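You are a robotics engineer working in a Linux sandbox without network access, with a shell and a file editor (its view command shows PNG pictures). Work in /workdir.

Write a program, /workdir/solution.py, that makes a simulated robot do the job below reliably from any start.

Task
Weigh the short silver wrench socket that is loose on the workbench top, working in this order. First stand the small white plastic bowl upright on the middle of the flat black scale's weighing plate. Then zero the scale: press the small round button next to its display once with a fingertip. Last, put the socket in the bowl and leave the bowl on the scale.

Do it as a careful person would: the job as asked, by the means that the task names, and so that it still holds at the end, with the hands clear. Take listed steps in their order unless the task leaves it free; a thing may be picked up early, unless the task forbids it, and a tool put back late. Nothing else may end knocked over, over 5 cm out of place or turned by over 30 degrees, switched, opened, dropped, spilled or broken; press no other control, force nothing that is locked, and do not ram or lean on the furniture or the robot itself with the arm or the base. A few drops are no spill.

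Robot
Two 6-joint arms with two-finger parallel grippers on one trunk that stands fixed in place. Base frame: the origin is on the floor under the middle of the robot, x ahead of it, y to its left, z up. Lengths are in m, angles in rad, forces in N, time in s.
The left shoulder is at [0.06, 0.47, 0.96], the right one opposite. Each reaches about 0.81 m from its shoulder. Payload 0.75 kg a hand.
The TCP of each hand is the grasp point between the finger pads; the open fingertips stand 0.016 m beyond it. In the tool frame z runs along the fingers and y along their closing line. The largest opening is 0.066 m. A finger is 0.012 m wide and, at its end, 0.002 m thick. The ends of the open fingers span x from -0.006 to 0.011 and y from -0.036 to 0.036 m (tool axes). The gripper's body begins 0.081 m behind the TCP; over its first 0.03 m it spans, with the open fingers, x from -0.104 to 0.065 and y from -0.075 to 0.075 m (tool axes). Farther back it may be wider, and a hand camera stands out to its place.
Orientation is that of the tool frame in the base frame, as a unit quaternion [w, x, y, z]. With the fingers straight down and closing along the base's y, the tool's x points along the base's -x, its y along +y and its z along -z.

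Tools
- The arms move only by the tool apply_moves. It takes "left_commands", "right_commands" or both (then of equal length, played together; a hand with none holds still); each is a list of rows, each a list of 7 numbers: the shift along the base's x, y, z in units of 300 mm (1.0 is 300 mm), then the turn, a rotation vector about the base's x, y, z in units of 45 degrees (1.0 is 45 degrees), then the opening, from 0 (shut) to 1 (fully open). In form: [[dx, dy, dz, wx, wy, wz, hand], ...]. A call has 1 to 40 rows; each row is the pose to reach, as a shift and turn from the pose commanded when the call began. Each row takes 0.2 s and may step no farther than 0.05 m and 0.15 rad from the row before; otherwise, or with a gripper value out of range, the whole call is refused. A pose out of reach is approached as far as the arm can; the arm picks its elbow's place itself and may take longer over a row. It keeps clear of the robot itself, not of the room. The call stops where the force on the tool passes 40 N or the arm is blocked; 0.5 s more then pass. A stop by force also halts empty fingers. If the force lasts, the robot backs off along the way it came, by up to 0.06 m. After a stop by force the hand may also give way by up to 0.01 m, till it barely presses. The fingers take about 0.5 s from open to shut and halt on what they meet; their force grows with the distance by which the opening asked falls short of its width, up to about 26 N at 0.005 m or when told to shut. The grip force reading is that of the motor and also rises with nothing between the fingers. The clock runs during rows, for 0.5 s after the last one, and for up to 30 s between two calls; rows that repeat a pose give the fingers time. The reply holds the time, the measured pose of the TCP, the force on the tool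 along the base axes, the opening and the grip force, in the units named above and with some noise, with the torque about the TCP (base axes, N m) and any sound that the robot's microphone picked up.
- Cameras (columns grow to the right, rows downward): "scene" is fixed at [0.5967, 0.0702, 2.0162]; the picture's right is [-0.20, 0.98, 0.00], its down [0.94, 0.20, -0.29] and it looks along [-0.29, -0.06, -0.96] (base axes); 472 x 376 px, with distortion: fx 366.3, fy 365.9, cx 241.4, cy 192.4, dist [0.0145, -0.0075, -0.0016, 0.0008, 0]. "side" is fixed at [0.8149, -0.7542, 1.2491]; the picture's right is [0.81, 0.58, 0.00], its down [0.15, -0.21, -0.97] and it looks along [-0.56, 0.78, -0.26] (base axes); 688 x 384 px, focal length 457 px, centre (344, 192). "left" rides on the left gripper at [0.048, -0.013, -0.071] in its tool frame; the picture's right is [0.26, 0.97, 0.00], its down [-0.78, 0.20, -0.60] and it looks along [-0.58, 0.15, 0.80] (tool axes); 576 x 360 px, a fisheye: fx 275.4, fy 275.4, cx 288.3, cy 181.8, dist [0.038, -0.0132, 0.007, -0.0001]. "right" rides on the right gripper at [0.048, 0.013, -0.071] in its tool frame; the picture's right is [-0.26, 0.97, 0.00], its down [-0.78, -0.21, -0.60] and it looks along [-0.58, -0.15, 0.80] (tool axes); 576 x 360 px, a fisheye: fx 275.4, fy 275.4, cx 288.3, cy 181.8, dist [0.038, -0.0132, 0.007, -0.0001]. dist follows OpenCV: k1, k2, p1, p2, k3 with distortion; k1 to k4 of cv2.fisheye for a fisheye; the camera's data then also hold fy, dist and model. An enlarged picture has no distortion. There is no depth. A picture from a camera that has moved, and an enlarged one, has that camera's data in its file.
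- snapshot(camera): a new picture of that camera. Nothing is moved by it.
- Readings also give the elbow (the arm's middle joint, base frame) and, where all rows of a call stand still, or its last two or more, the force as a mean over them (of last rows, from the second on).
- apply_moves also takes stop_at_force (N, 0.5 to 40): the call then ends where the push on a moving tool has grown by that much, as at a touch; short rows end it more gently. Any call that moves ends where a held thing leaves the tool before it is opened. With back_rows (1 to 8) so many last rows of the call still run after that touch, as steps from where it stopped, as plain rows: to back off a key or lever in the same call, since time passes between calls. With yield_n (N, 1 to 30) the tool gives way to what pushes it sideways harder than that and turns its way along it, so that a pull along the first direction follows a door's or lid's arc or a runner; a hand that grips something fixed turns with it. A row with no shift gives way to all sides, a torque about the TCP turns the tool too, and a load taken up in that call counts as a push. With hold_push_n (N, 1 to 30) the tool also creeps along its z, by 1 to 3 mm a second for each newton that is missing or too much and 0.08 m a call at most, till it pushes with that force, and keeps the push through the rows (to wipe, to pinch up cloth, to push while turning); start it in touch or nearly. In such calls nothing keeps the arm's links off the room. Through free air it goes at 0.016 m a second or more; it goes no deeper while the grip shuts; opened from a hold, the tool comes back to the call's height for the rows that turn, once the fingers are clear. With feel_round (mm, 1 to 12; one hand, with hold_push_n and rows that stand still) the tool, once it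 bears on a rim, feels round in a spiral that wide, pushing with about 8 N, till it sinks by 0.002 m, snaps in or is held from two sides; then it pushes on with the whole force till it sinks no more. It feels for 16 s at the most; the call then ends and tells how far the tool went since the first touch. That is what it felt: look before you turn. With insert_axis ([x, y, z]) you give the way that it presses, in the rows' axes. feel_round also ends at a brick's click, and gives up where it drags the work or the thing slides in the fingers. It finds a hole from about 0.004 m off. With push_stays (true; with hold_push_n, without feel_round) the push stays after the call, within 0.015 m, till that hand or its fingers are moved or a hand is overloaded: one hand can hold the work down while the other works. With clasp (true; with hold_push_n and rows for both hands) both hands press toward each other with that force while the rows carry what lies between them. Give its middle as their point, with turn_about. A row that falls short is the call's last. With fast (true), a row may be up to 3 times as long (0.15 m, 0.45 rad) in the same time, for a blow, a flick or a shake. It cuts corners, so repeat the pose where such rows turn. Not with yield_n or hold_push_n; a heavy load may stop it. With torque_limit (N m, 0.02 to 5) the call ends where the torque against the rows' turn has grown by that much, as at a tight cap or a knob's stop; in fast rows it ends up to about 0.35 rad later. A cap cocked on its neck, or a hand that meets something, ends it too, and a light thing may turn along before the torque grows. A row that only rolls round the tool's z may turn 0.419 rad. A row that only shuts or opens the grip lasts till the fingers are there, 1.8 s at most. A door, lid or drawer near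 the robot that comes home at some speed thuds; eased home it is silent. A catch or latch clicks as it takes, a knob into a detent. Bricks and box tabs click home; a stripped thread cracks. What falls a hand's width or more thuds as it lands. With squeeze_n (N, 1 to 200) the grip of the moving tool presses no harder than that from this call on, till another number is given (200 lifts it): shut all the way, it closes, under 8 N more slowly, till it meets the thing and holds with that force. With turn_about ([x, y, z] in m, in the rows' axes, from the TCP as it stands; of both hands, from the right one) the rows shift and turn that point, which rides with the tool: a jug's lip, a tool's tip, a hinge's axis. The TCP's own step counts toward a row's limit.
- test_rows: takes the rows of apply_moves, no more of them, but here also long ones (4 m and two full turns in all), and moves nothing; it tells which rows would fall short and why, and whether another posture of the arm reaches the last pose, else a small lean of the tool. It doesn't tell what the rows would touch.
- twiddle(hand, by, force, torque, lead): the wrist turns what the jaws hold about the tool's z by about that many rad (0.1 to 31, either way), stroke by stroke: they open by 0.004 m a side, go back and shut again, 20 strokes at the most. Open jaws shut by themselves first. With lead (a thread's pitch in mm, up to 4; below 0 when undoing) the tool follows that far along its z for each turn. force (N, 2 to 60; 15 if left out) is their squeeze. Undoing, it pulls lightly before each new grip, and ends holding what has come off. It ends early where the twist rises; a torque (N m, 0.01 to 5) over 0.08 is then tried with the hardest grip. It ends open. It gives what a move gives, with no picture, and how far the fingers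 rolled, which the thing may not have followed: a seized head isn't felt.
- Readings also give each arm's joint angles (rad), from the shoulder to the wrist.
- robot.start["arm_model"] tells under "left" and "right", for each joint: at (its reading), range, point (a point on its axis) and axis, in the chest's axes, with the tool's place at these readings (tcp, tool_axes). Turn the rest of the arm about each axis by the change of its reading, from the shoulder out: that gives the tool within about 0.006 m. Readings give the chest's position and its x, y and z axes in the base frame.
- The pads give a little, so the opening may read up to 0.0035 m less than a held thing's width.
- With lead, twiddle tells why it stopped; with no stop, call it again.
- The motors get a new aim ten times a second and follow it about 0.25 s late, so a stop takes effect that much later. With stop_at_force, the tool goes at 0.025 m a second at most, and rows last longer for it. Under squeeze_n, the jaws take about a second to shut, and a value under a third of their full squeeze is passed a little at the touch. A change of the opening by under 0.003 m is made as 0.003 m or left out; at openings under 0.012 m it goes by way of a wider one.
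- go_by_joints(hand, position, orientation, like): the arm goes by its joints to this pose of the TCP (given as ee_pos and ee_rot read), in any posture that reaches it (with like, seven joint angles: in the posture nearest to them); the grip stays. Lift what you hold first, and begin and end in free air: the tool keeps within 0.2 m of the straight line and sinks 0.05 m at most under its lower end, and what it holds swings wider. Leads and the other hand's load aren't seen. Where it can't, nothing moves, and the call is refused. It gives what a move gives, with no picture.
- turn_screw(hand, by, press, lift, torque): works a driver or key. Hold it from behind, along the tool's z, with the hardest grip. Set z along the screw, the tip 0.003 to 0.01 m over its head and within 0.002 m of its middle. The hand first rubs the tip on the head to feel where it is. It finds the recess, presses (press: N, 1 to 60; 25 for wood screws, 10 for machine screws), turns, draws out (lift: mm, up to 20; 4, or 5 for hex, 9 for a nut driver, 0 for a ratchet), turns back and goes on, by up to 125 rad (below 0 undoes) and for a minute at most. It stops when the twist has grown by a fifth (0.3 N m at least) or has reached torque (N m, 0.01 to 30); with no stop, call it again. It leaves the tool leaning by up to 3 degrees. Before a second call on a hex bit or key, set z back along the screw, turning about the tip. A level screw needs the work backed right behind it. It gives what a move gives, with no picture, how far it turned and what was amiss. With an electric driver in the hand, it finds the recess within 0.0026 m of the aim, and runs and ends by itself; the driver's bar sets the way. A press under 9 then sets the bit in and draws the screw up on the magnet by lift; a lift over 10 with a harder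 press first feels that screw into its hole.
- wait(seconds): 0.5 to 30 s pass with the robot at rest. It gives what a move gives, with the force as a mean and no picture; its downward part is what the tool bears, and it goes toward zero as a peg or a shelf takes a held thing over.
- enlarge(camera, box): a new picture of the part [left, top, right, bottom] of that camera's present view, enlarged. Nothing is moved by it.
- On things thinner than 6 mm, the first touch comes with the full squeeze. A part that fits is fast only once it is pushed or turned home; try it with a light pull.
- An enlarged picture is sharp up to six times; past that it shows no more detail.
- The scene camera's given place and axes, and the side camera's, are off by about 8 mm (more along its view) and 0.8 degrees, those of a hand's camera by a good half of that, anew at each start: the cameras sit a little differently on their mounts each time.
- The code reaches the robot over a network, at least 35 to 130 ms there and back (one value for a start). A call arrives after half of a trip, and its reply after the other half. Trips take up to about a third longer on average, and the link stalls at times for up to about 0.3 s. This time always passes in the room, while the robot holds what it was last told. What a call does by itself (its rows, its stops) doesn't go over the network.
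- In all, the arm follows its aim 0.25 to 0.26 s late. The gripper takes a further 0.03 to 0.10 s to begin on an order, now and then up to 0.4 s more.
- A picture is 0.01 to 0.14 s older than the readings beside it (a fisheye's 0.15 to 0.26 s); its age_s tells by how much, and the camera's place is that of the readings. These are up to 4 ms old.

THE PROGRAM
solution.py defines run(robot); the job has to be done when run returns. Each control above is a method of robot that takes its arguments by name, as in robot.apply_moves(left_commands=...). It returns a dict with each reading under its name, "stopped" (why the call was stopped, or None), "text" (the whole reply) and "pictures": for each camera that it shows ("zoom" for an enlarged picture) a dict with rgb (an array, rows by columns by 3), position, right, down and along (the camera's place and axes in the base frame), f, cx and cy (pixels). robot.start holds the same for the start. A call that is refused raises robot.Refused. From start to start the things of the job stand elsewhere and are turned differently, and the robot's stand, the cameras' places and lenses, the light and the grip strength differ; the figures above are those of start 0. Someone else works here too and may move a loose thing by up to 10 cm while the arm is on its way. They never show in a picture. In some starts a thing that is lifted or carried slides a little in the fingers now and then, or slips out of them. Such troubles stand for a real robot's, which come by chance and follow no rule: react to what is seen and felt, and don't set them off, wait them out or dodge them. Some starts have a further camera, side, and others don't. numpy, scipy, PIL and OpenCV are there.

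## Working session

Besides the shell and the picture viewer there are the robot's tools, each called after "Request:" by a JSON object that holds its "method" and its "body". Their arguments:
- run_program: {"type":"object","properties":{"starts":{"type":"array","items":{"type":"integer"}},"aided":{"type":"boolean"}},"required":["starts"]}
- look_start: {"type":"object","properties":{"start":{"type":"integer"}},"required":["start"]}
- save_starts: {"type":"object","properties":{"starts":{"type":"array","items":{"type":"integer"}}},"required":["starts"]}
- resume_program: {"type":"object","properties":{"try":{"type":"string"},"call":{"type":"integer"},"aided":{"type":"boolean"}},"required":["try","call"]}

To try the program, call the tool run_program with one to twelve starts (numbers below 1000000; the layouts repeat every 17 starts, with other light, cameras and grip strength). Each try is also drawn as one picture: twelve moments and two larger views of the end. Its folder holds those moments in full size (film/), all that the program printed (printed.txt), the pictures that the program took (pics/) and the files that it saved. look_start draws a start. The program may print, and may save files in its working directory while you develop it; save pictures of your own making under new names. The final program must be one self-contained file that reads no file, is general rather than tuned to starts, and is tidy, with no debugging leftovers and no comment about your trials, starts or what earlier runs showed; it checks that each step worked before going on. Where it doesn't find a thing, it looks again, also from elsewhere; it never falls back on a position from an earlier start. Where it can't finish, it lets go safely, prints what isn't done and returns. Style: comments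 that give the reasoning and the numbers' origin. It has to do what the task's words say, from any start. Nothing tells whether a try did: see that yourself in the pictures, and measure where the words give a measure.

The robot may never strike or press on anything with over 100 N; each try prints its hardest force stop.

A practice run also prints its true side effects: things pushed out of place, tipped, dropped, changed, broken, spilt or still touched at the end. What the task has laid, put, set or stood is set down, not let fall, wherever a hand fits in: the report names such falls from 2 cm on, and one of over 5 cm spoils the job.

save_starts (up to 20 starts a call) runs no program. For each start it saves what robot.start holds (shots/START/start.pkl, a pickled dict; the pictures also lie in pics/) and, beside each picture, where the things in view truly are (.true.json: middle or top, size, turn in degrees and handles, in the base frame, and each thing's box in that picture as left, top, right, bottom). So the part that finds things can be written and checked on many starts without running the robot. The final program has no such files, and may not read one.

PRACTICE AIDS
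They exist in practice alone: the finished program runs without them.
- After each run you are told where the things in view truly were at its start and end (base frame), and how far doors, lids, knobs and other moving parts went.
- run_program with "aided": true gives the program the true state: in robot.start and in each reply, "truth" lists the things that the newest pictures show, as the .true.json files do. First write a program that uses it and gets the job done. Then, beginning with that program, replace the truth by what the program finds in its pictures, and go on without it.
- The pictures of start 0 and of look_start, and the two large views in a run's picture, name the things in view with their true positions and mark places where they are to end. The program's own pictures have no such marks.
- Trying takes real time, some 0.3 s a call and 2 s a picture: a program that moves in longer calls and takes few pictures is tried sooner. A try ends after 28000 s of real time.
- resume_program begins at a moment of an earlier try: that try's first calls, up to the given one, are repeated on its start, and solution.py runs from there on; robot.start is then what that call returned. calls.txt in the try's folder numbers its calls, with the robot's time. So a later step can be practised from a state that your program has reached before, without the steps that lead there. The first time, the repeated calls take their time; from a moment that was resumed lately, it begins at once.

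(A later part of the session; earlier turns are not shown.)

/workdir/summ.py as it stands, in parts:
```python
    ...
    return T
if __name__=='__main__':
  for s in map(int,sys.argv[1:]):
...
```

View /workdir/m_scene0.png

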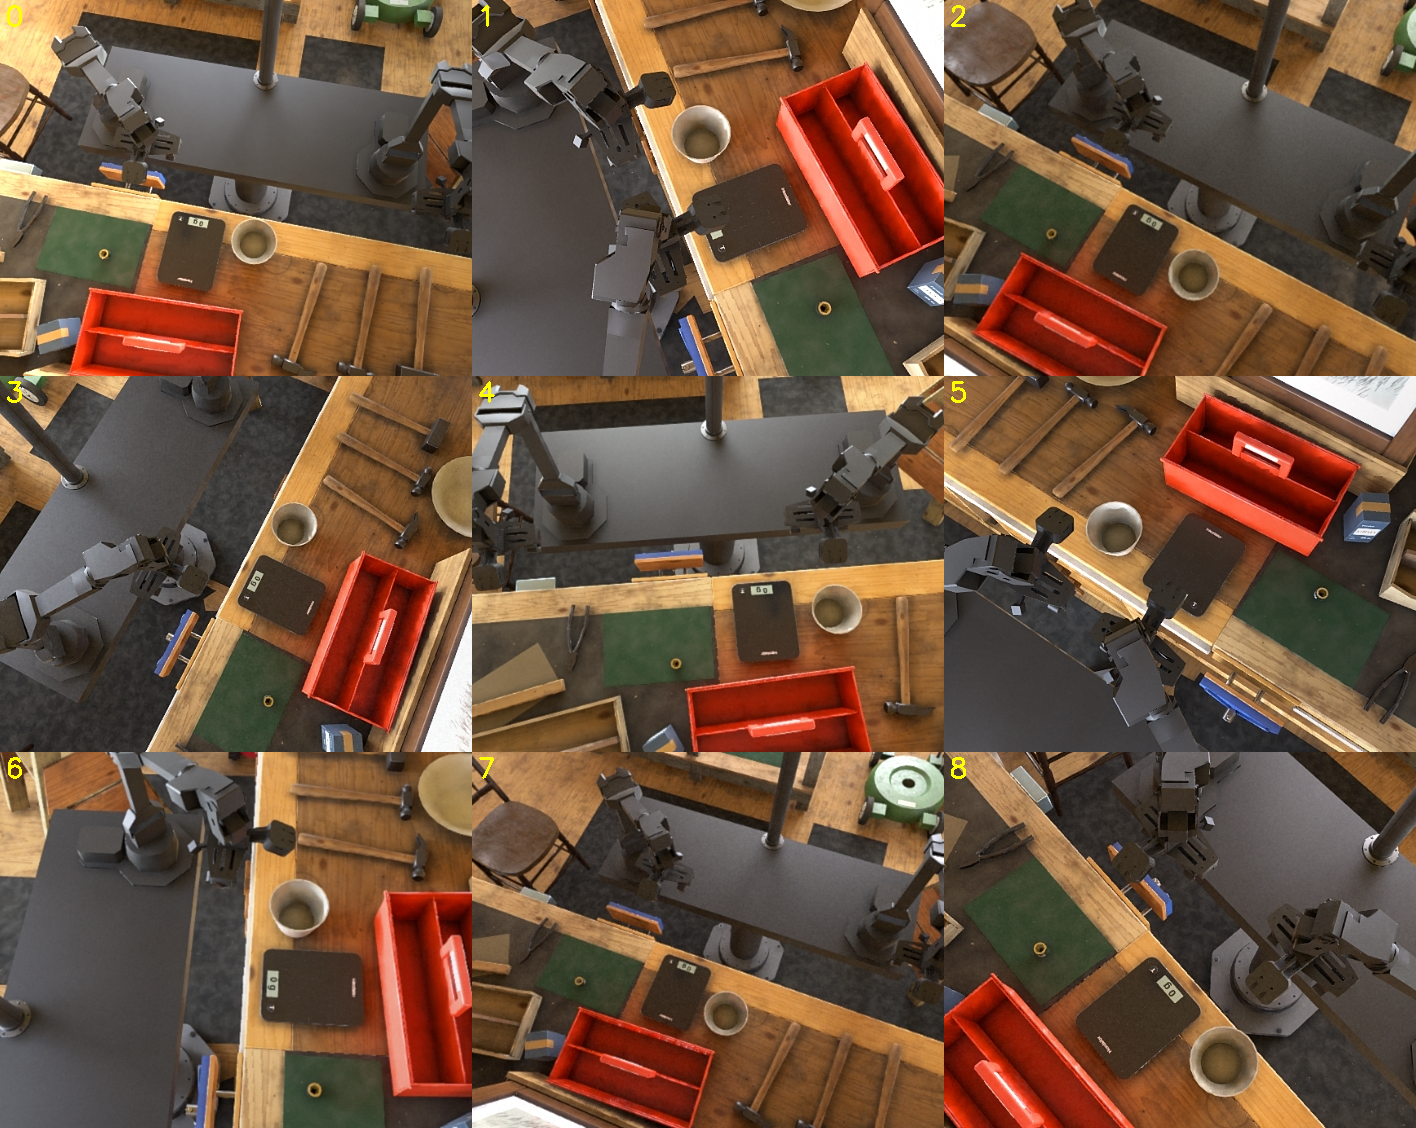

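View /workdir/m_scene1.png

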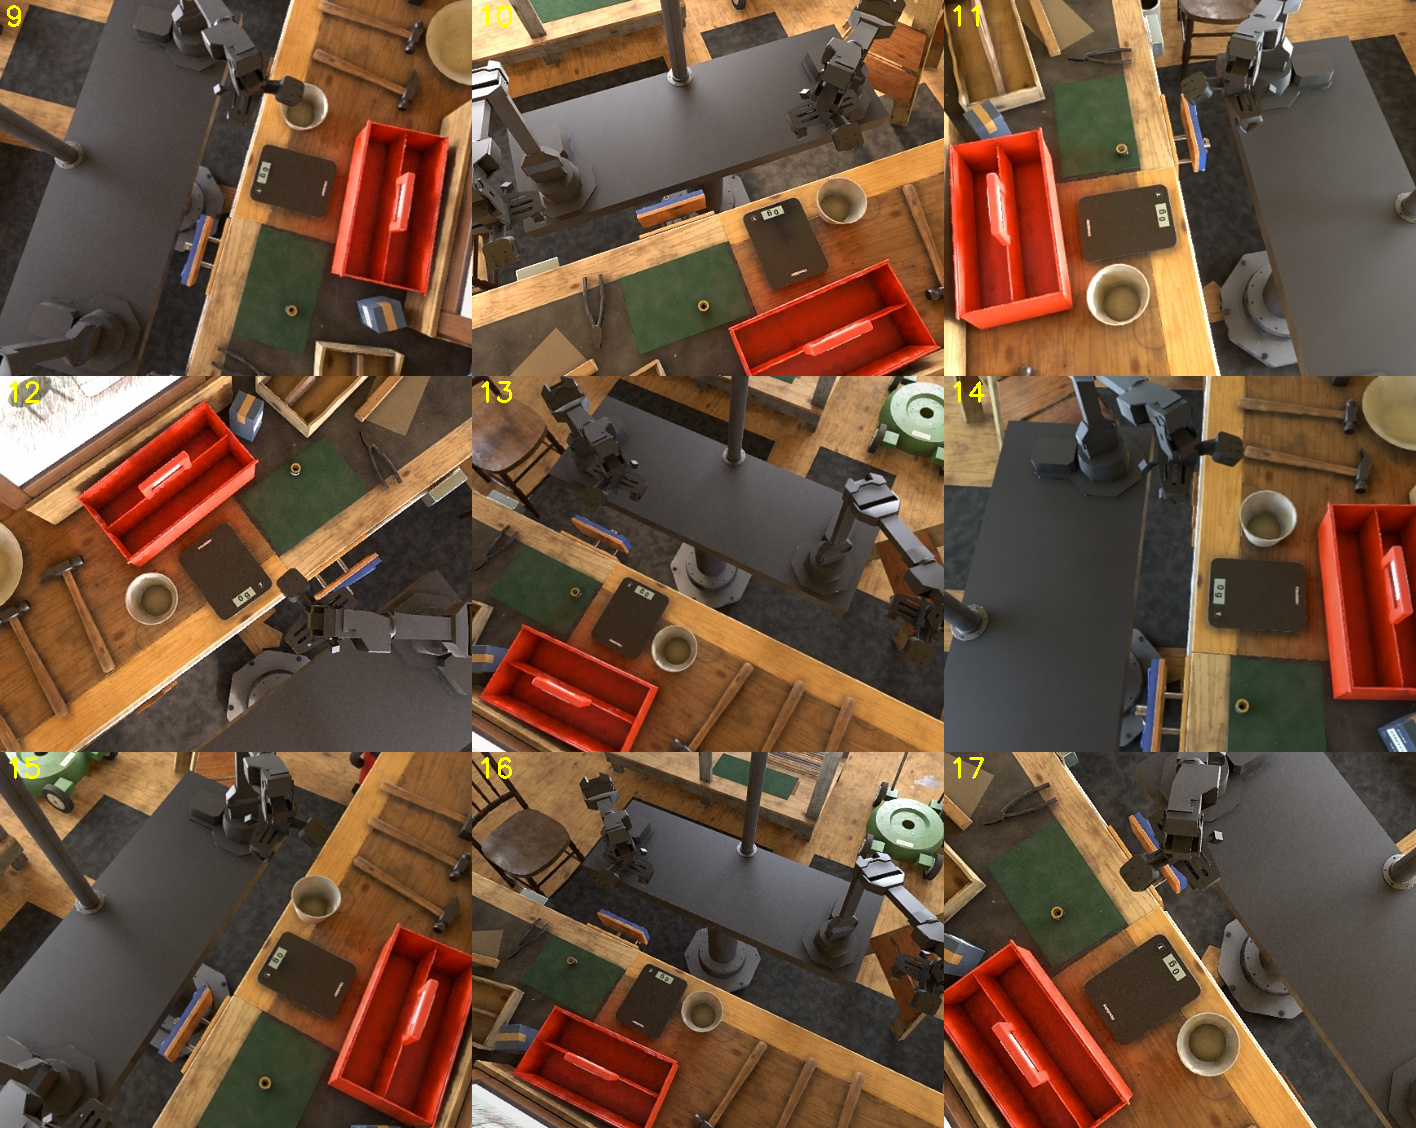

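```bash
cd /workdir; cat > solution.py <<'E'
import numpy as np, pickle, os, time
def run(robot):
    print(os.getcwd(), [a for a in dir(robot) if not a.startswith('_')])
    r=robot.enlarge(camera='scene', box=[150,200,290,300]); print(r['text']); print({k:(v.shape if k=='rgb' else v) for k,v in r['pictures']['zoom'].items()})
    r=robot.enlarge(camera='scene', box=[80,230,130,280]); print({k:(v.shape if k=='rgb' else v) for k,v in r['pictures']['zoom'].items()})
    r=robot.enlarge(camera='side', box=[320,180,480,310]); print({k:(v.shape if k=='rgb' else v) for k,v in r['pictures']['zoom'].items()})
    r=robot.enlarge(camera='side', box=[310,320,390,380])
    # right hand over the button
    p=np.array(robot.start['right_ee_pos']); 
    tgt=np.array([0.384,-0.165,1.02]); d=(tgt-p)/0.3
    n=8
    r=robot.apply_moves(right_commands=[[*(d*(i+1)/n),0,0,0,1] for i in range(n)]); print(r['text']); print(r.keys(), r['pictures'].keys())
    r=robot.apply_moves(right_commands=[[0,0,0,0,0,0,0]]); print(r['text'])
    r=robot.snapshot(camera='right'); print(r['text'])
    r=robot.enlarge(camera='right', box=[188,80,388,280]); print({k:(v.shape if k=='rgb' else v) for k,v in r['pictures']['zoom'].items()})
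    r=robot.snapshot(camera='side')
    r=robot.wait(seconds=1); print(r['text'])
    r=robot.test_rows(right_commands=[[1,0,0,0,0,0,0]]); print(r)
E
```

```text
(no output)
```

Request:
{"method": "run_program", "body": {"starts": [0], "aided": true}}

```text
start 0: the program ran to its end; ended at 5 s after 11 calls; force stops 0; side effects: none; picture: runs/002_start0/film.png
truly, at the start (base frame, m): plastic bowl middle [0.417, 0.069, 0.938], turned -72.0 degrees; parts scale pan top [0.488, -0.11, 0.918], turned -90.0 degrees; parts scale tare button middle [0.384, -0.165, 0.919], slid to -0.0 (shut 0.0, open 0.002); socket middle [0.533, -0.36, 0.92], turned 90.0 degrees; parts scale middle [0.47, -0.11, 0.909], turned -90.0 degrees; woodworking vise jaw middle [0.275, -0.37, 0.835], slid to 0.0 (shut -0.12, open 0.044); green mat middle [0.515, -0.41, 0.904], turned -90.0 degrees; ball-peen hammer middle [0.568, 0.425, 0.913], turned -6.0 degrees
truly, at the end (base frame, m): plastic bowl middle [0.417, 0.069, 0.938], turned -72.0 degrees; parts scale pan top [0.488, -0.11, 0.918], turned -90.0 degrees; parts scale tare button middle [0.384, -0.165, 0.919], slid to -0.0 (shut 0.0, open 0.002); socket middle [0.533, -0.36, 0.92], turned 90.0 degrees; parts scale middle [0.47, -0.11, 0.909], turned -90.0 degrees; woodworking vise jaw middle [0.275, -0.37, 0.835], slid to 0.0 (shut -0.12, open 0.044); green mat middle [0.515, -0.41, 0.904], turned -90.0 degrees; tool caddy middle [0.725, -0.124, 0.995], turned -87.0 degrees; ball-peen hammer middle [0.568, 0.425, 0.913], turned -6.0 degrees
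truly, parts that move: parts scale tare button slides from 0 (shut) to 2 (open) mm: -0 at the start, -0 to -0 on the way, -0 at the end; woodworking vise jaw slides from -120 (shut) to 44 (open) mm: 0 at the start, 0 to 0 on the way, 0 at the end; woodworking vise handle turns from 0 (shut) to 360 (open) degrees: 0 at the start, 0 to 0 on the way, 0 at the end
.5, 'age_s': 0.228, 'rgb': (576, 576, 3)}
clock: 5.3
left_ee_pos: [0.3002, 0.4699, 1.1586]
left_ee_rot: [-0.003, 0.002, 1.0, 0.0]
left_contact_force: [-0.6, 1.4, -0.7]
left_mean force: [-0.55, 1.0, -1.25]
left_moment: [-0.06, -0.18, -0.05]
left_width: 0.0659
left_grasp_force: 0.1
left_joint angles: [-0.002, -0.335, 0.0, 1.583, 0.0, 1.902, -0.005]
left_elbow: [0.017, 0.4701, 1.2632]
right_ee_pos: [0.3812, -0.1682, 1.0196]
right_ee_rot: [-0.003, 0.0, 1.0, -0.003]
right_contact_force: [-9.2, -9.4, -4.3]
right_mean force: [-10.17, -9.21, -3.87]
right_moment: [-0.03, 0.19, 0.0]
right_width: 0.0
right_grasp_force: 19.8
right_joint angles: [0.754, 0.29, 0.0, 1.318, 0.0, 1.543, 0.754]
right_elbow: [0.1638, -0.3719, 1.23]
chest position: [-0.0001, 0.0, 0.9601]
chest axes: [[1.0, 0.0, 0.0], [0.0, 1.0, 0.0], [0.0, 0.0, 1.0]]
{'stopped': None, 'text': 'right hand would fall short: row 1 (row 1: the arm is stretched; short by 0.168 m and 0.0 rad; no clear posture reaches the last pose from here)', 'right hand would fall short': 'row 1 (row 1: the arm is stretched; short by 0.168 m and 0.0 rad; no clear posture reaches the last pose from here)', 'truth': [{'name': 'plastic bowl', 'centre': [0.417, 0.069, 0.938], 'size': [0.132, 0.126, 0.076], 'yaw': -72.0, 'tilt': 0, 'foot_top_z': [0.9, 0.976]}, {'name': 'parts scale pan', 'top': [0.488, -0.11, 0.918], 'size': [0.146, 0.14], 'yaw': -90.0}, {'name': 'parts scale tare button', 'centre':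 [0.384, -0.165, 0.919], 'handles': [[0.384, -0.165, 0.921]], 'moves': 'slides', 'axis': [0.0, 0.0, -1.0], 'now': -0.0, 'shut_open': [0.0, 0.002]}, {'name': 'socket', 'centre': [0.533, -0.36, 0.92], 'size': [0.026, 0.026, 0.028], 'yaw': 90.0, 'tilt': 0, 'foot_top_z': [0.906, 0.934]}, {'name': 'parts scale', 'centre': [0.47, -0.11, 0.909], 'size': [0.17, 0.22, 0.018], 'yaw': -90.0, 'tilt': 0, 'foot_top_z': [0.9, 0.918]}, {'name': 'woodworking vise jaw', 'centre': [0.275, -0.37, 0.835], 'moves': 'slides', 'axis': [1.0, 0.0, 0.0], 'now': 0.0, 'shut_open': [-0.12, 0.044]}, {'name': 'green mat', 'centre': [0.515, -0.41, 0.904], 'size': [0.3, 0.2, 0.003], 'yaw': -90.0, 'tilt': 0, 'foot_top_z': [0.903, 0.906]}, {'name': 'tool caddy', 'centre': [0.725, -0.124, 0.995], 'size': [0.41, 0.21, 0.187], 'yaw': -87.0, 'tilt': 1, 'foot_top_z': [0.9, 1.091], 'handles': [[0.725, -0.123, 1.078]]}, {'name': 'ball-peen hammer', 'centre': [0.568, 0.425, 0.913], 'size': [0.314, 0.106, 0.027], 'yaw': -6.0, 'tilt': 1, 'foot_top_z': [0.898, 0.927]}], 'pictures': {}}
```

```bash
cd /workdir; ls -R runs | head -80; cat runs/002_start0/calls.txt; cut -c1-400 runs/002_start0/printed.txt | head -120
```

```text
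runs:
002_start0

runs/002_start0:
calls.txt
film
film.png
pics
printed.txt
solution.py

runs/002_start0/film:
00_0s.png
01_0s.png
02_0s.png
03_5s.png
04_5s.png
05_5s.png
06_5s.png
07_5s.png
08_5s.png
09_5s.png
10_5s.png
11_5s.png

runs/002_start0/pics:
000_left.json
000_left.png
000_right.json
000_right.png
000_scene.json
000_scene.png
000_side.json
000_side.png
001_zoom.json
001_zoom.png
002_zoom.json
002_zoom.png
003_zoom.json
003_zoom.png
004_zoom.json
004_zoom.png
007_right.json
007_right.png
008_zoom.json
008_zoom.png
009_side.json
009_side.png
1 0.1 s enlarge
2 0.1 s enlarge
3 0.2 s enlarge
4 0.2 s enlarge
5 2.4 s apply_moves
6 3.5 s apply_moves
7 3.6 s snapshot
8 3.6 s enlarge
9 3.7 s snapshot
10 5.3 s wait
11 5.3 s test_rows
/workdir/runs/002_start0 ['Refused', 'start']
3.37 times; it has an f, cx and cy of its own
{'position': array([0.5967, 0.0702, 2.0162]), 'right': array([-0.2049,  0.9788,  0.    ]), 'down': array([ 0.9353,  0.1958, -0.2946]), 'along': array([-0.2884, -0.0604, -0.9556]), 'f': 1235.6, 'cx': 308.1, 'cy': -6.5, 'age_s': 0.057, 'rgb': (376, 472, 3)}
{'position': array([0.5967, 0.0702, 2.0162]), 'right': array([-0.2049,  0.9788,  0.    ]), 'down': array([ 0.9353,  0.1958, -0.2946]), 'along': array([-0.2884, -0.0604, -0.9556]), 'f': 2756.3, 'cx': 1261.3, 'cy': -283.9, 'age_s': 0.05, 'rgb': (376, 472, 3)}
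{'position': array([ 0.8149, -0.7542,  1.2491]), 'right': array([0.8116, 0.5843, 0.    ]), 'down': array([ 0.1525, -0.2118, -0.9653]), 'along': array([-0.564 ,  0.7834, -0.261 ]), 'f': 1349.1, 'cx': 178.6, 'cy': 35.4, 'age_s': 0.083, 'rgb': (384, 688, 3)}
clock: 2.4
left_ee_pos: [0.3003, 0.47, 1.1586]
left_ee_rot: [-0.003, 0.002, 1.0, -0.001]
left_contact_force: [-1.2, 1.4, -1.6]
left_moment: [-0.07, -0.22, 0.01]
left_width: 0.0659
left_grasp_force: 0.0
left_joint angles: [-0.002, -0.335, 0.0, 1.583, 0.002, 1.902, -0.005]
left_elbow: [0.017, 0.4701, 1.2632]
right_ee_pos: [0.3795, -0.1687, 1.0202]
right_ee_rot: [-0.004, 0.0, 1.0, -0.005]
right_contact_force: [-13.3, -11.6, -4.5]
right_moment: [-0.31, 0.2, -0.03]
right_width: 0.0659
right_grasp_force: 0.0
right_joint angles: [0.757, 0.286, 0.0, 1.319, -0.002, 1.548, 0.756]
right_elbow: [0.163, -0.3719, 1.231]
right joints allow a turn about the tool's z of: [2.269, -3.665]
chest position: [-0.0001, 0.0, 0.9601]
chest axes: [[1.0, 0.0, 0.0], [0.0, 1.0, 0.0], [0.0, 0.0, 1.0]]
dict_keys(['stopped', 'text', 'clock', 'left_ee_pos', 'left_ee_rot', 'left_contact_force', 'left_moment', 'left_width', 'left_grasp_force', 'left_joint angles', 'left_elbow', 'right_ee_pos', 'right_ee_rot', 'right_contact_force', 'right_moment', 'right_width', 'right_grasp_force', 'right_joint angles', 'right_elbow', "right joints allow a turn about the tool's z of", 'chest position', 'chest axes'
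clock: 3.5
left_ee_pos: [0.3003, 0.47, 1.1586]
left_ee_rot: [-0.003, 0.002, 1.0, -0.001]
left_contact_force: [-0.1, 0.8, -1.3]
left_mean force: [-0.59, 1.29, -1.32]
left_moment: [-0.08, -0.2, -0.04]
left_width: 0.0659
left_grasp_force: 0.2
left_joint angles: [-0.002, -0.335, 0.0, 1.583, 0.002, 1.902, -0.005]
left_elbow: [0.017, 0.4701, 1.2632]
right_ee_pos: [0.3809, -0.1684, 1.0194]
right_ee_rot: [-0.004, 0.0, 1.0, -0.004]
right_contact_force: [-11.4, -9.7, -4.4]
right_mean force: [-11.44, -10.33, -4.38]
right_moment: [-0.07, 0.2, -0.02]
right_width: 0.0
right_grasp_force: 19.4
right_joint angles: [0.754, 0.29, 0.0, 1.319, 0.0, 1.543, 0.754]
right_elbow: [0.1641, -0.372, 1.2312]
right joints allow a turn about the tool's z of: [2.269, -3.665]
chest position: [-0.0001, 0.0, 0.9601]
chest axes: [[1.0, 0.0, 0.0], [0.0, 1.0, 0.0], [0.0, 0.0, 1.0]]
taken
{'position': array([ 0.334 , -0.1544,  1.0905]), 'right': array([ 0.2553,  0.9668, -0.008 ]), 'down': array([ 0.7801, -0.2011,  0.5925]), 'along': array([ 0.5712, -0.1575, -0.8055]), 'f': 729.1, 'cx': 288.8, 'cy': 293.5, 'age_s': 0.228, 'rgb': (576, 576, 3)}
clock: 5.3
left_ee_pos: [0.3002, 0.4699, 1.1586]
left_ee_rot: [-0.003, 0.002, 1.0, 0.0]
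left_contact_force: [-0.6, 1.4, -0.7]
left_mean force: [-0.55, 1.0, -1.25]
left_moment: [-0.06, -0.18, -0.05]
left_width: 0.0659
left_grasp_force: 0.1
left_joint angles: [-0.002, -0.335, 0.0, 1.583, 0.0, 1.902, -0.005]
left_elbow: [0.017, 0.4701, 1.2632]
right_ee_pos: [0.3812, -0.1682, 1.0196]
right_ee_rot: [-0.003, 0.0, 1.0, -0.003]
right_contact_force: [-9.2, -9.4, -4.3]
right_mean force: [-10.17, -9.21, -3.87]
right_moment: [-0.03, 0.19, 0.0]
right_width: 0.0
right_grasp_force: 19.8
right_joint angles: [0.754, 0.29, 0.0, 1.318, 0.0, 1.543, 0.754]
right_elbow: [0.1638, -0.3719, 1.23]
chest position: [-0.0001, 0.0, 0.9601]
chest axes: [[1.0, 0.0, 0.0], [0.0, 1.0, 0.0], [0.0, 0.0, 1.0]]
{'stopped': None, 'text': 'right hand would fall short: row 1 (row 1: the arm is stretched; short by 0.168 m and 0.0 rad; no clear posture reaches the last pose from here)', 'right hand would fall short': 'row 1 (row 1: the arm is stretched; short by 0.168 m and 0.0 rad; no clear posture reaches the last pose from here)', 'truth': [{'name': 'plastic bowl', 'centre': [0.417, 0.069, 0.938], 'size': 
```

View /workdir/runs/002_start0/film.png

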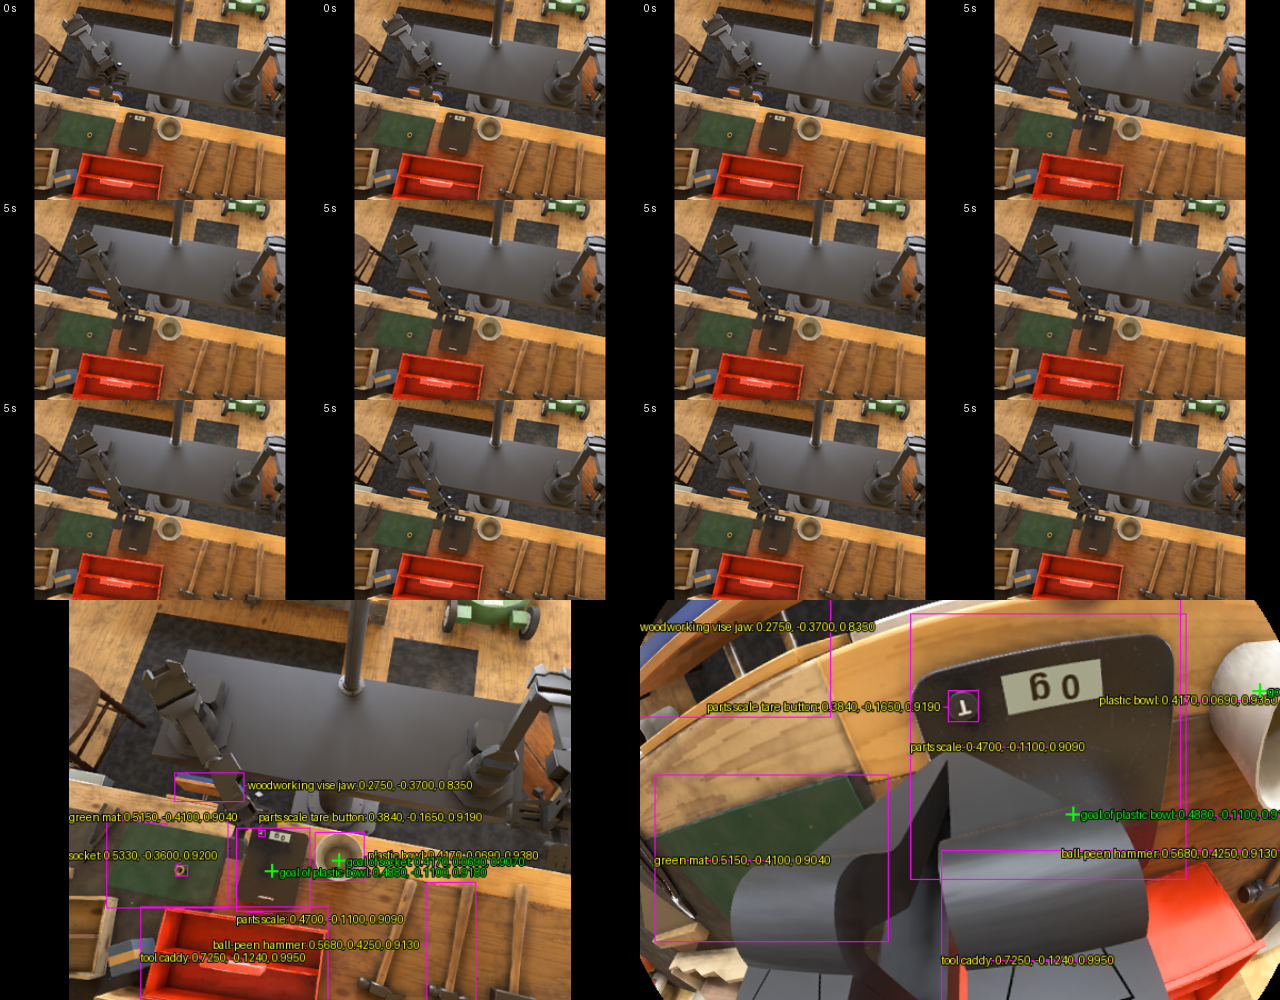

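```bash
cd /workdir; cat > mont.py <<'E'
import cv2, numpy as np, sys
def mont(ims, cols, out=None, labels=None, scale=1):
    ims=[cv2.imread(i) if isinstance(i,str) else i for i in ims]
    ims=[cv2.cvtColor(i,cv2.COLOR_GRAY2BGR) if i.ndim==2 else i for i in ims]
    if scale!=1: ims=[cv2.resize(i,None,fx=scale,fy=scale,interpolation=cv2.INTER_AREA if scale<1 else cv2.INTER_CUBIC) for i in ims]
    h=max(i.shape[0] for i in ims); w=max(i.shape[1] for i in ims)
    rows=(len(ims)+cols-1)//cols
    M=np.zeros((rows*h,cols*w,3),np.uint8)
    for k,i in enumerate(ims):
        r,c=divmod(k,cols); M[r*h:r*h+i.shape[0],c*w:c*w+i.shape[1]]=i
        if labels: cv2.putText(M,str(labels[k]),(c*w+3,r*h+14),0,0.45,(0,255,255),1)
    if out: cv2.imwrite(out,M)
    return M
if __name__=='__main__':
    cols=int(sys.argv[2]); sc=float(sys.argv[3]); f=sys.argv[4:]
    mont(f,cols,sys.argv[1],[x.split('/')[-3][-9:]+' '+x.split('/')[-1] if x.count('/')>=2 else x for x in f],sc)
E
P=runs/002_start0/pics; python3 mont.py m.png 2 1 $P/00[1234]_zoom.png $P/007_right.png $P/009_side.png
```

```text
(no output)
```

View /workdir/m.png

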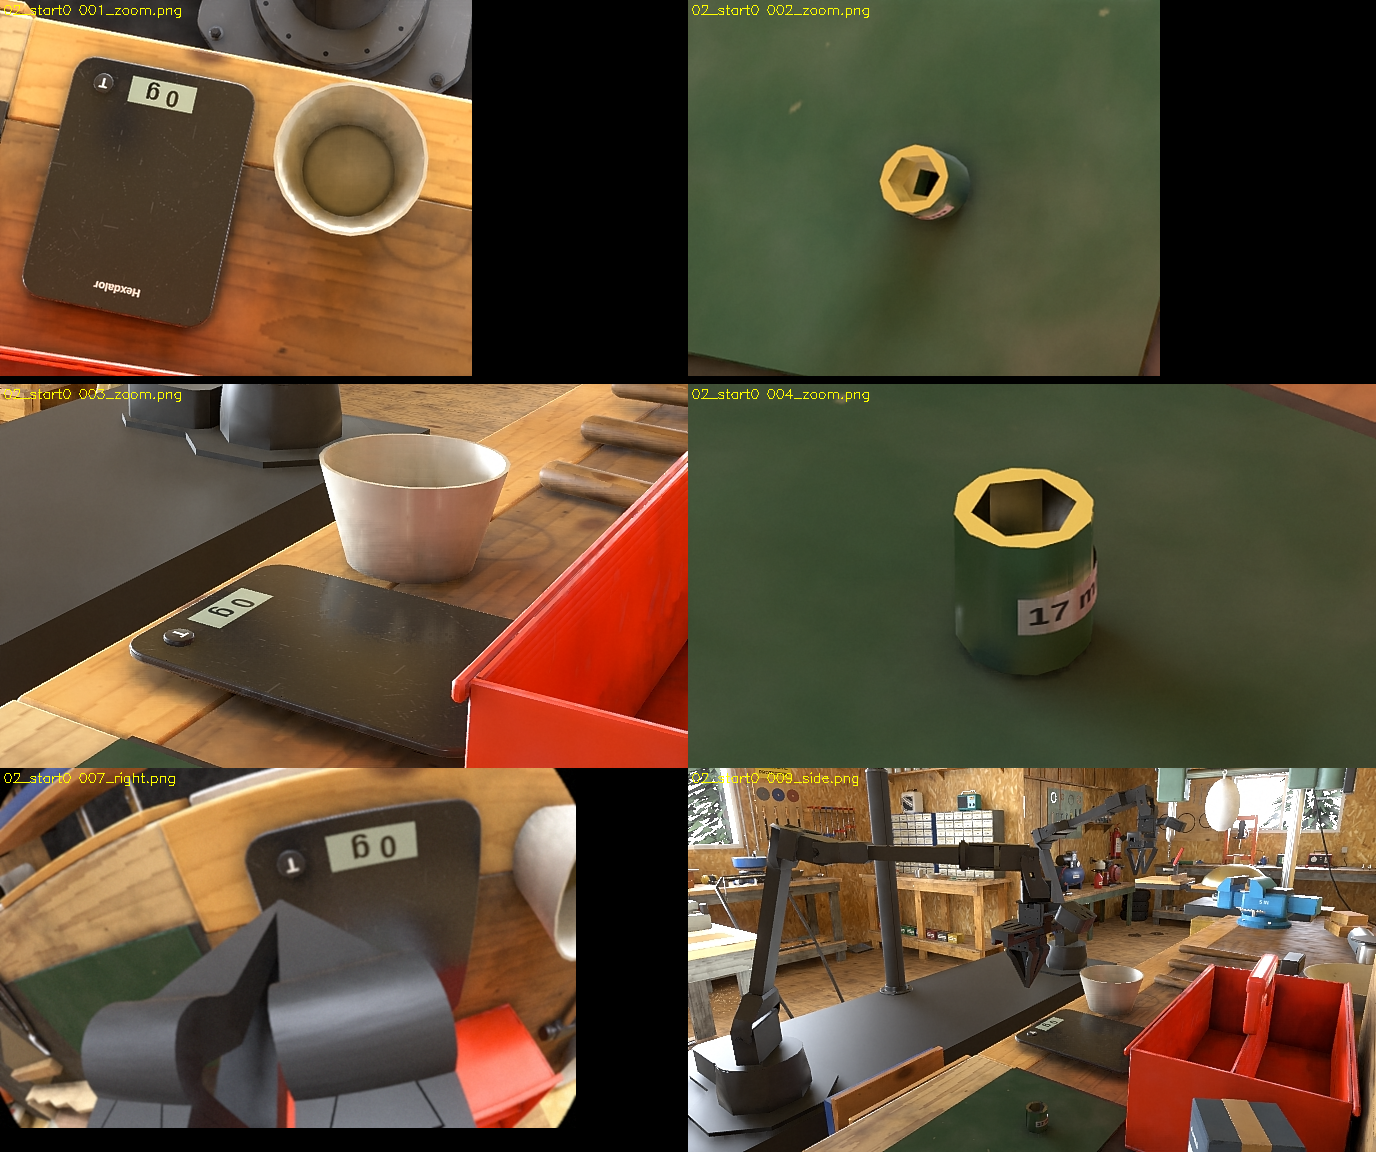

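View /workdir/runs/002_start0/pics/008_zoom.png

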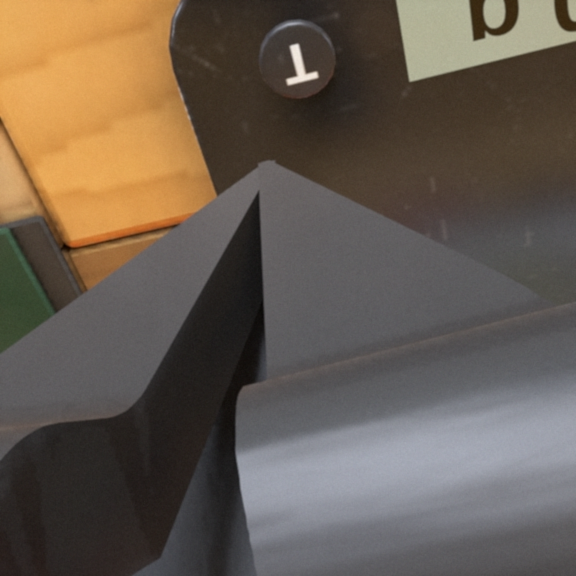

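```bash
mkdir -p /workdir/dev && cd /workdir/dev && cat > base0.py <<'E'
import numpy as np, cv2, pickle, time
from scipy.spatial.transform import Rotation as Rot
def unit(v): v=np.asarray(v,float); return v/np.linalg.norm(v)
def rv(v): return Rot.from_rotvec(v).as_matrix()
def q2R(q): return Rot.from_quat([q[1],q[2],q[3],q[0]]).as_matrix()
def logR(R): return Rot.from_matrix(R).as_rotvec()
DOWN=np.diag([-1.,1,-1])
def lean(az,tilt,roll=0):
    return rv([0,0,az])@rv([0,-tilt,0])@DOWN@rv([0,0,roll])
LOG=[]
class A:
    def __init__(s,robot,side):
        s.r=robot; s.side=side; s.take(robot.start); s.cp=s.p.copy(); s.cR=s.R.copy(); s.open=min(1,robot.start[side+'_width']/0.066)
    def take(s,r):
        s.p=np.array(r[s.side+'_ee_pos']); s.R=q2R(r[s.side+'_ee_rot']); s.last=r
    def go(s,p=None,R=None,open=None,step=0.03,rstep=0.12,hold=0,**kw):
        p=s.cp if p is None else np.array(p,float); R=s.cR if R is None else R
        if open is not None: s.open=open
        d=p-s.cp; w=logR(R@s.cR.T)
        n=int(max(1,np.ceil(np.linalg.norm(d)/step),np.ceil(np.linalg.norm(w)/rstep)))
        rows=[[*(d*k/n/0.3),*(w*k/n/(np.pi/4)),s.open] for k in list(range(1,n+1))+[n]*hold]
        r=s.r.apply_moves(**{s.side+'_commands':[[float(x) for x in a] for a in rows]},**kw)
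        s.take(r); s.cp=p.copy(); s.cR=R.copy()
        if r['stopped']: print('STOP',r['stopped']); s.cp=s.p.copy(); s.cR=s.R.copy()
        print(s.side,'t',r['clock'],'cmd',p.round(4),'err mm',((s.p-p)*1e3).round(1),'deg',np.degrees(logR(s.R@R.T)).round(1),'F',r[s.side+'_contact_force'],'w',r[s.side+'_width'],r[s.side+'_grasp_force'],[ (k,v) for k,v in r.items() if 'short' in k or 'sound' in k or 'heard' in k])
        return r
def zoom_at(robot,cam,P,X,half):
    d=np.array(X)-P['position']; z=d@P['along']; u=P['cx']+P['f']*(d@P['right'])/z; v=P['cy']+P['f']*(d@P['down'])/z
    h=half*P['f']/z; H,W=P['rgb'].shape[:2]
    box=[int(max(0,u-h*W/H)),int(max(0,v-h)),int(min(W,u+h*W/H)),int(min(H,v+h))]
    return robot.enlarge(camera=cam,box=box)['pictures']['zoom']
E
cat > e1.py <<'E'
def run(robot):
    a=A(robot,'right'); S=robot.start['pictures']['side']
    X=np.array([0.40,-0.30,1.13])
    v=X-S['position']; az=np.arctan2(v[1],v[0])
    for roll,op in ((0,0.4),(np.pi/2,0.4),(np.pi/2,1),(np.pi/2,0),(np.pi,0.4)):
        a.go(X,lean(az-np.pi/2+roll,0),op,hold=3)
        zoom_at(robot,'side',S,X+[0,0,0.06],0.10)
        robot.snapshot(camera='right')
    a.go(X,lean(0.4,0),0.4)
    # stiffness, deadband
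    for d in ([0.02,0,0],[0.002,0,0],[0.002,0,0],[-0.002,0,0],[-0.002,0,0],[-0.002,0,0],[-0.002,0,0],[-0.002,0,0],[0,0,-0.02],[0,0,-0.002],[0,0,0.002],[0,0,0.002],[0,0,0.002],[0,0,0.002],[0,0,0.002],[0,0.02,0],[0,-0.002,0],[0,-0.002,0],[0,-0.002,0],[0,-0.002,0],[0,0,0],[0,0,0],[0,0,0]):
        a.go(a.cp+d)
    sh=np.array([0.06,-0.47,0.96])
    az=0.9; u=np.array([np.cos(az),np.sin(az),0])
    for t in (0,20,35,50):
        R=lean(az,np.radians(t)); p=sh+u*0.9; p[2]=0.95
        r=robot.test_rows(right_commands=[[*((p-a.cp)/0.3),*(logR(R@a.cR.T)/(np.pi/4)),1]])
        print(t,np.linalg.norm(p-0.2*R[:,2]-sh),r['text'])
    for D in (0.60,0.64,0.66,0.67,0.68,0.69,0.70):
        R=lean(az,np.radians(35)); p=sh+u*D; p[2]=1.02
        print('wrist',np.linalg.norm(p-0.2*R[:,2]-sh))
        r=a.go(p,R,hold=2); print(r['right_joint angles'])
E
cat base0.py e1.py > ../solution.py
```

```text
(no output)
```

Request:
{"method": "run_program", "body": {"starts": [0]}}

```text
start 0: the program ran to its end; ended at 42 s after 50 calls; force stops 0; side effects: none; picture: runs/003_start0/film.png
truly, at the start (base frame, m): plastic bowl middle [0.417, 0.069, 0.938], turned -72.0 degrees; parts scale pan top [0.488, -0.11, 0.918], turned -90.0 degrees; parts scale tare button middle [0.384, -0.165, 0.919], slid to -0.0 (shut 0.0, open 0.002); socket middle [0.533, -0.36, 0.92], turned 90.0 degrees; parts scale middle [0.47, -0.11, 0.909], turned -90.0 degrees; woodworking vise jaw middle [0.275, -0.37, 0.835], slid to 0.0 (shut -0.12, open 0.044); green mat middle [0.515, -0.41, 0.904], turned -90.0 degrees; ball-peen hammer middle [0.568, 0.425, 0.913], turned -6.0 degrees
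truly, at the end (base frame, m): plastic bowl middle [0.417, 0.069, 0.938], turned -72.0 degrees; parts scale pan top [0.488, -0.11, 0.918], turned -90.0 degrees; parts scale tare button middle [0.384, -0.165, 0.919], slid to -0.0 (shut 0.0, open 0.002); socket middle [0.533, -0.36, 0.92], turned 90.0 degrees; parts scale middle [0.47, -0.11, 0.909], turned -90.0 degrees; claw hammer middle [0.591, 0.266, 0.912], turned -10.0 degrees; tool caddy middle [0.725, -0.124, 0.995], turned -87.0 degrees; ball-peen hammer middle [0.568, 0.425, 0.913], turned -6.0 degrees; right top bench drawer middle [0.565, 0.297, 0.667], slid to 0.0 (shut 0.0, open 0.451)
truly, parts that move: parts scale tare button slides from 0 (shut) to 2 (open) mm: -0 at the start, -0 to -0 on the way, -0 at the end; woodworking vise jaw slides from -120 (shut) to 44 (open) mm: 0 at the start, 0 to 0 on the way, 0 at the end; pliers jaw turns from 0 (shut) to 28 (open) degrees: 0 at the start, 0 to 0 on the way, 0 at the end; woodworking vise handle turns from 0 (shut) to 360 (open) degrees: 0 at the start, 0 to 0 on the way, 0 at the end; right top bench drawer slides from 0 (shut) to 451 (open) mm: 0 at the start, 0 to 0 on the way, 0 at the end
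.6] w 0.0259 0.1 []
right t 30.9 cmd [ 0.414 -0.288  1.118] err mm [-12.5   6.   -2.6] deg [  1.9   2.6 178.7] F [9.5, 5.8, 8.8] w 0.0259 0.0 []
right t 31.6 cmd [ 0.414 -0.288  1.118] err mm [-12.4   5.9  -2.9] deg [  1.9   2.6 178.7] F [10.3, 6.2, 7.7] w 0.0259 0.1 []
right t 32.4 cmd [ 0.414 -0.288  1.118] err mm [-12.4   5.8  -3. ] deg [  1.9   2.6 178.7] F [9.1, 6.9, 7.9] w 0.0259 0.0 []
0 0.9198369420718001 right hand would fall short: row 1 (row 1: the arm is stretched; short by 0.427 m and 0.367 rad; no clear posture reaches the last pose from here)
20 0.8504198833044863 right hand would fall short: row 1 (row 1: the arm is stretched; short by 0.392 m and 0.401 rad; no clear posture reaches the last pose from here)
35 0.8002098941755642 right hand would fall short: row 1 (row 1: the arm is stretched; short by 0.351 m and 0.471 rad; no clear posture reaches the last pose from here)
50 0.7561434057362543 right hand would fall short: row 1 (row 1: the arm is stretched; short by 0.291 m and 0.489 rad; no clear posture reaches the last pose from here)
wrist 0.5344167889753135
right t 35.7 cmd [ 0.433 -0.     1.02 ] err mm [-14.7  -1.8  -5.5] deg [-63.7 -77.2 147.7] F [-5.3, -6.9, 2.0] w 0.0259 0.0 []
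[0.93, 0.438, 0.0, 1.215, -0.049, 0.909, -3.06]
wrist 0.5709851848840458
right t 37.1 cmd [0.4578 0.0313 1.02  ] err mm [-14.8   0.3  -5.3] deg [-64.3 -77.1 147.5] F [-15.9, -22.2, -7.9] w 0.0259 0.0 []
[0.932, 0.614, 0.0, 0.92, -0.052, 1.026, -3.061]
wrist 0.5894365698412847
right t 38.2 cmd [0.4703 0.047  1.02  ] err mm [-14.7   1.3  -5.1] deg [-64.2 -76.9 147.7] F [-19.2, -26.2, -10.1] w 0.0259 0.0 []
[0.934, 0.733, 0.0, 0.709, -0.052, 1.121, -3.063]
wrist 0.5986995608156528
right t 39.0 cmd [0.4765 0.0548 1.02  ] err mm [-20.9  -6.4  -5. ] deg [-64.3 -77.1 147.5] F [-17.7, -24.9, -8.1] w 0.0259 0.1 []
[0.934, 0.733, 0.0, 0.707, -0.052, 1.121, -3.063]
wrist 0.6079859031058626
right t 40.1 cmd [0.4827 0.0627 1.02  ] err mm [-21.2  -6.   -5.3] deg [-64.6 -76.5 147.6] F [-20.6, -28.0, -10.1] w 0.0259 0.1 []
[0.935, 0.812, 0.0, 0.564, -0.056, 1.187, -3.063]
wrist 0.6172945428481018
right t 41.3 cmd [0.4889 0.0705 1.02  ] err mm [-22.1  -5.9  -6.2] deg [-64.6 -76.6 147.3] F [-16.4, -23.0, -7.0] w 0.0259 0.0 []
[0.937, 0.909, 0.0, 0.38, -0.056, 1.269, -3.063]
wrist 0.6266244863430114
right t 42.0 cmd [0.4951 0.0783 1.02  ] err mm [-27.5 -12.7  -5.8] deg [-64.8 -76.6 147.1] F [-12.9, -19.4, -4.5] w 0.0259 0.0 []
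[0.937, 0.935, 0.0, 0.33, -0.056, 1.292, -3.063]
```

```bash
cd /workdir; head -32 runs/003_start0/printed.txt | cut -c1-200; P=runs/003_start0/pics; ls $P | grep png | tr '\n' ' '; python3 mont.py m.png 2 1 $(ls $P/*zoom.png)
```

```text
right t 2.6 cmd [ 0.4  -0.3   1.13] err mm [-3.7 -2.2  1.1] deg [0.4 0.8 0. ] F [-15.1, -5.7, -10.4] w 0.0259 0.0 []
right t 6.6 cmd [ 0.4  -0.3   1.13] err mm [-0.5 -2.   1.5] deg [-0.4  1.7 -0.5] F [-4.3, -2.5, -1.8] w 0.0259 0.1 []
right t 8.7 cmd [ 0.4  -0.3   1.13] err mm [-0.5 -1.7  1.6] deg [-0.4  1.7 -0.5] F [-4.2, -3.2, -4.4] w 0.0659 0.1 []
right t 10.6 cmd [ 0.4  -0.3   1.13] err mm [-0.5 -1.9  1.5] deg [-0.4  1.7 -0.5] F [6.9, 2.8, 7.3] w 0.0 20.0 []
right t 14.1 cmd [ 0.4  -0.3   1.13] err mm [-0.3  0.3  1.3] deg [ -1.4   0.8 -20.6] F [1.9, -0.4, 2.6] w 0.0259 0.2 []
right t 15.0 cmd [ 0.4  -0.3   1.13] err mm [-0.8  1.1  1.3] deg [  1.6   2.  179. ] F [3.6, 1.0, 4.7] w 0.0259 0.0 []
right t 15.7 cmd [ 0.42 -0.3   1.13] err mm [-15.3   3.6   0.8] deg [  1.6   2.  179.3] F [-15.3, -7.9, -14.0] w 0.0259 0.1 []
right t 16.5 cmd [ 0.422 -0.3    1.13 ] err mm [-15.2   4.6   0.7] deg [  1.6   2.  179.3] F [-16.2, -7.2, -12.9] w 0.0259 0.1 []
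right t 17.2 cmd [ 0.424 -0.3    1.13 ] err mm [-15.6   3.7   0.8] deg [  1.4   2.3 179.1] F [-16.3, -7.3, -13.3] w 0.0259 0.1 []
right t 18.0 cmd [ 0.422 -0.3    1.13 ] err mm [-13.5   3.7   0.9] deg [  1.4   2.3 179. ] F [-0.5, -0.3, 2.9] w 0.0259 0.1 []
right t 18.7 cmd [ 0.42 -0.3   1.13] err mm [-11.6   3.8  -0.4] deg [  1.5   2.3 179. ] F [7.7, 4.5, 8.8] w 0.0259 0.1 []
right t 19.5 cmd [ 0.418 -0.3    1.13 ] err mm [-9.7  3.5 -1.8] deg [  1.9   2.4 178.7] F [10.7, 4.9, 9.2] w 0.0259 0.0 []
right t 20.2 cmd [ 0.416 -0.3    1.13 ] err mm [-8.8  3.6 -4.9] deg [  2.7   2.9 178.7] F [15.1, 7.0, 9.9] w 0.0259 0.1 []
right t 21.0 cmd [ 0.414 -0.3    1.13 ] err mm [-7.9  5.1 -6.5] deg [  2.9   3.  178.7] F [16.6, 6.8, 11.1] w 0.0259 0.0 []
right t 21.7 cmd [ 0.414 -0.3    1.11 ] err mm [-9.   4.5 -8.3] deg [  3.4   3.2 178.7] F [18.3, 8.6, 8.8] w 0.0259 0.1 []
right t 22.5 cmd [ 0.414 -0.3    1.108] err mm [-9.3  4.4 -8.7] deg [  3.4   3.2 178.7] F [18.3, 9.3, 9.5] w 0.0259 0.1 []
right t 23.2 cmd [ 0.414 -0.3    1.11 ] err mm [ -9.6   4.3 -10.7] deg [  3.3   3.4 178.7] F [4.5, 2.0, -4.5] w 0.0259 0.1 []
right t 24.1 cmd [ 0.414 -0.3    1.112] err mm [-10.    4.  -10.2] deg [  3.3   3.4 178.7] F [-2.4, -1.6, -8.6] w 0.0259 0.1 []
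right t 24.8 cmd [ 0.414 -0.3    1.114] err mm [-10.3   4.  -10.4] deg [  3.3   3.4 178.7] F [-2.4, -1.4, -8.7] w 0.0259 0.1 []
right t 25.6 cmd [ 0.414 -0.3    1.116] err mm [-10.3   3.9  -9. ] deg [  3.    3.2 178.7] F [-4.6, -3.9, -10.2] w 0.0259 0.1 []
right t 26.3 cmd [ 0.414 -0.3    1.118] err mm [-10.4   3.9  -9. ] deg [  3.    3.2 178.7] F [-4.8, -2.5, -10.2] w 0.0259 0.0 []
right t 27.1 cmd [ 0.414 -0.28   1.118] err mm [-13.6   1.8   0.2] deg [  1.    2.2 178.7] F [-15.5, -9.9, -12.0] w 0.0259 0.0 []
right t 27.9 cmd [ 0.414 -0.282  1.118] err mm [-13.5   4.2   0.3] deg [  1.    2.2 178.7] F [-10.5, -7.0, -9.3] w 0.0259 0.0 []
right t 28.6 cmd [ 0.414 -0.284  1.118] err mm [-12.6   5.2   0.3] deg [  1.    2.2 178.7] F [-4.8, -1.5, -1.5] w 0.0259 0.1 []
right t 29.4 cmd [ 0.414 -0.286  1.118] err mm [-12.4   6.   -0.7] deg [  1.3   2.5 178.7] F [8.2, 6.0, 9.5] w 0.0259 0.0 []
right t 30.1 cmd [ 0.414 -0.288  1.118] err mm [-12.4   6.2  -2.1] deg [  1.7   2.5 178.7] F [9.8, 5.7, 9.6] w 0.0259 0.1 []
right t 30.9 cmd [ 0.414 -0.288  1.118] err mm [-12.5   6.   -2.6] deg [  1.9   2.6 178.7] F [9.5, 5.8, 8.8] w 0.0259 0.0 []
right t 31.6 cmd [ 0.414 -0.288  1.118] err mm [-12.4   5.9  -2.9] deg [  1.9   2.6 178.7] F [10.3, 6.2, 7.7] w 0.0259 0.1 []
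right t 32.4 cmd [ 0.414 -0.288  1.118] err mm [-12.4   5.8  -3. ] deg [  1.9   2.6 178.7] F [9.1, 6.9, 7.9] w 0.0259 0.0 []
0 0.9198369420718001 right hand would fall short: row 1 (row 1: the arm is stretched; short by 0.427 m and 0.367 rad; no clear posture reaches the last pose from here)
20 0.8504198833044863 right hand would fall short: row 1 (row 1: the arm is stretched; short by 0.392 m and 0.401 rad; no clear posture reaches the last pose from here)
35 0.8002098941755642 right hand would fall short: row 1 (row 1: the arm is stretched; short by 0.351 m and 0.471 rad; no clear posture reaches the last pose from here)
000_left.png 000_right.png 000_scene.png 000_side.png 002_zoom.png 003_right.png 006_zoom.png 007_right.png 009_zoom.png 010_right.png 012_zoom.png 013_right.png 016_zoom.png 017_right.png 
```

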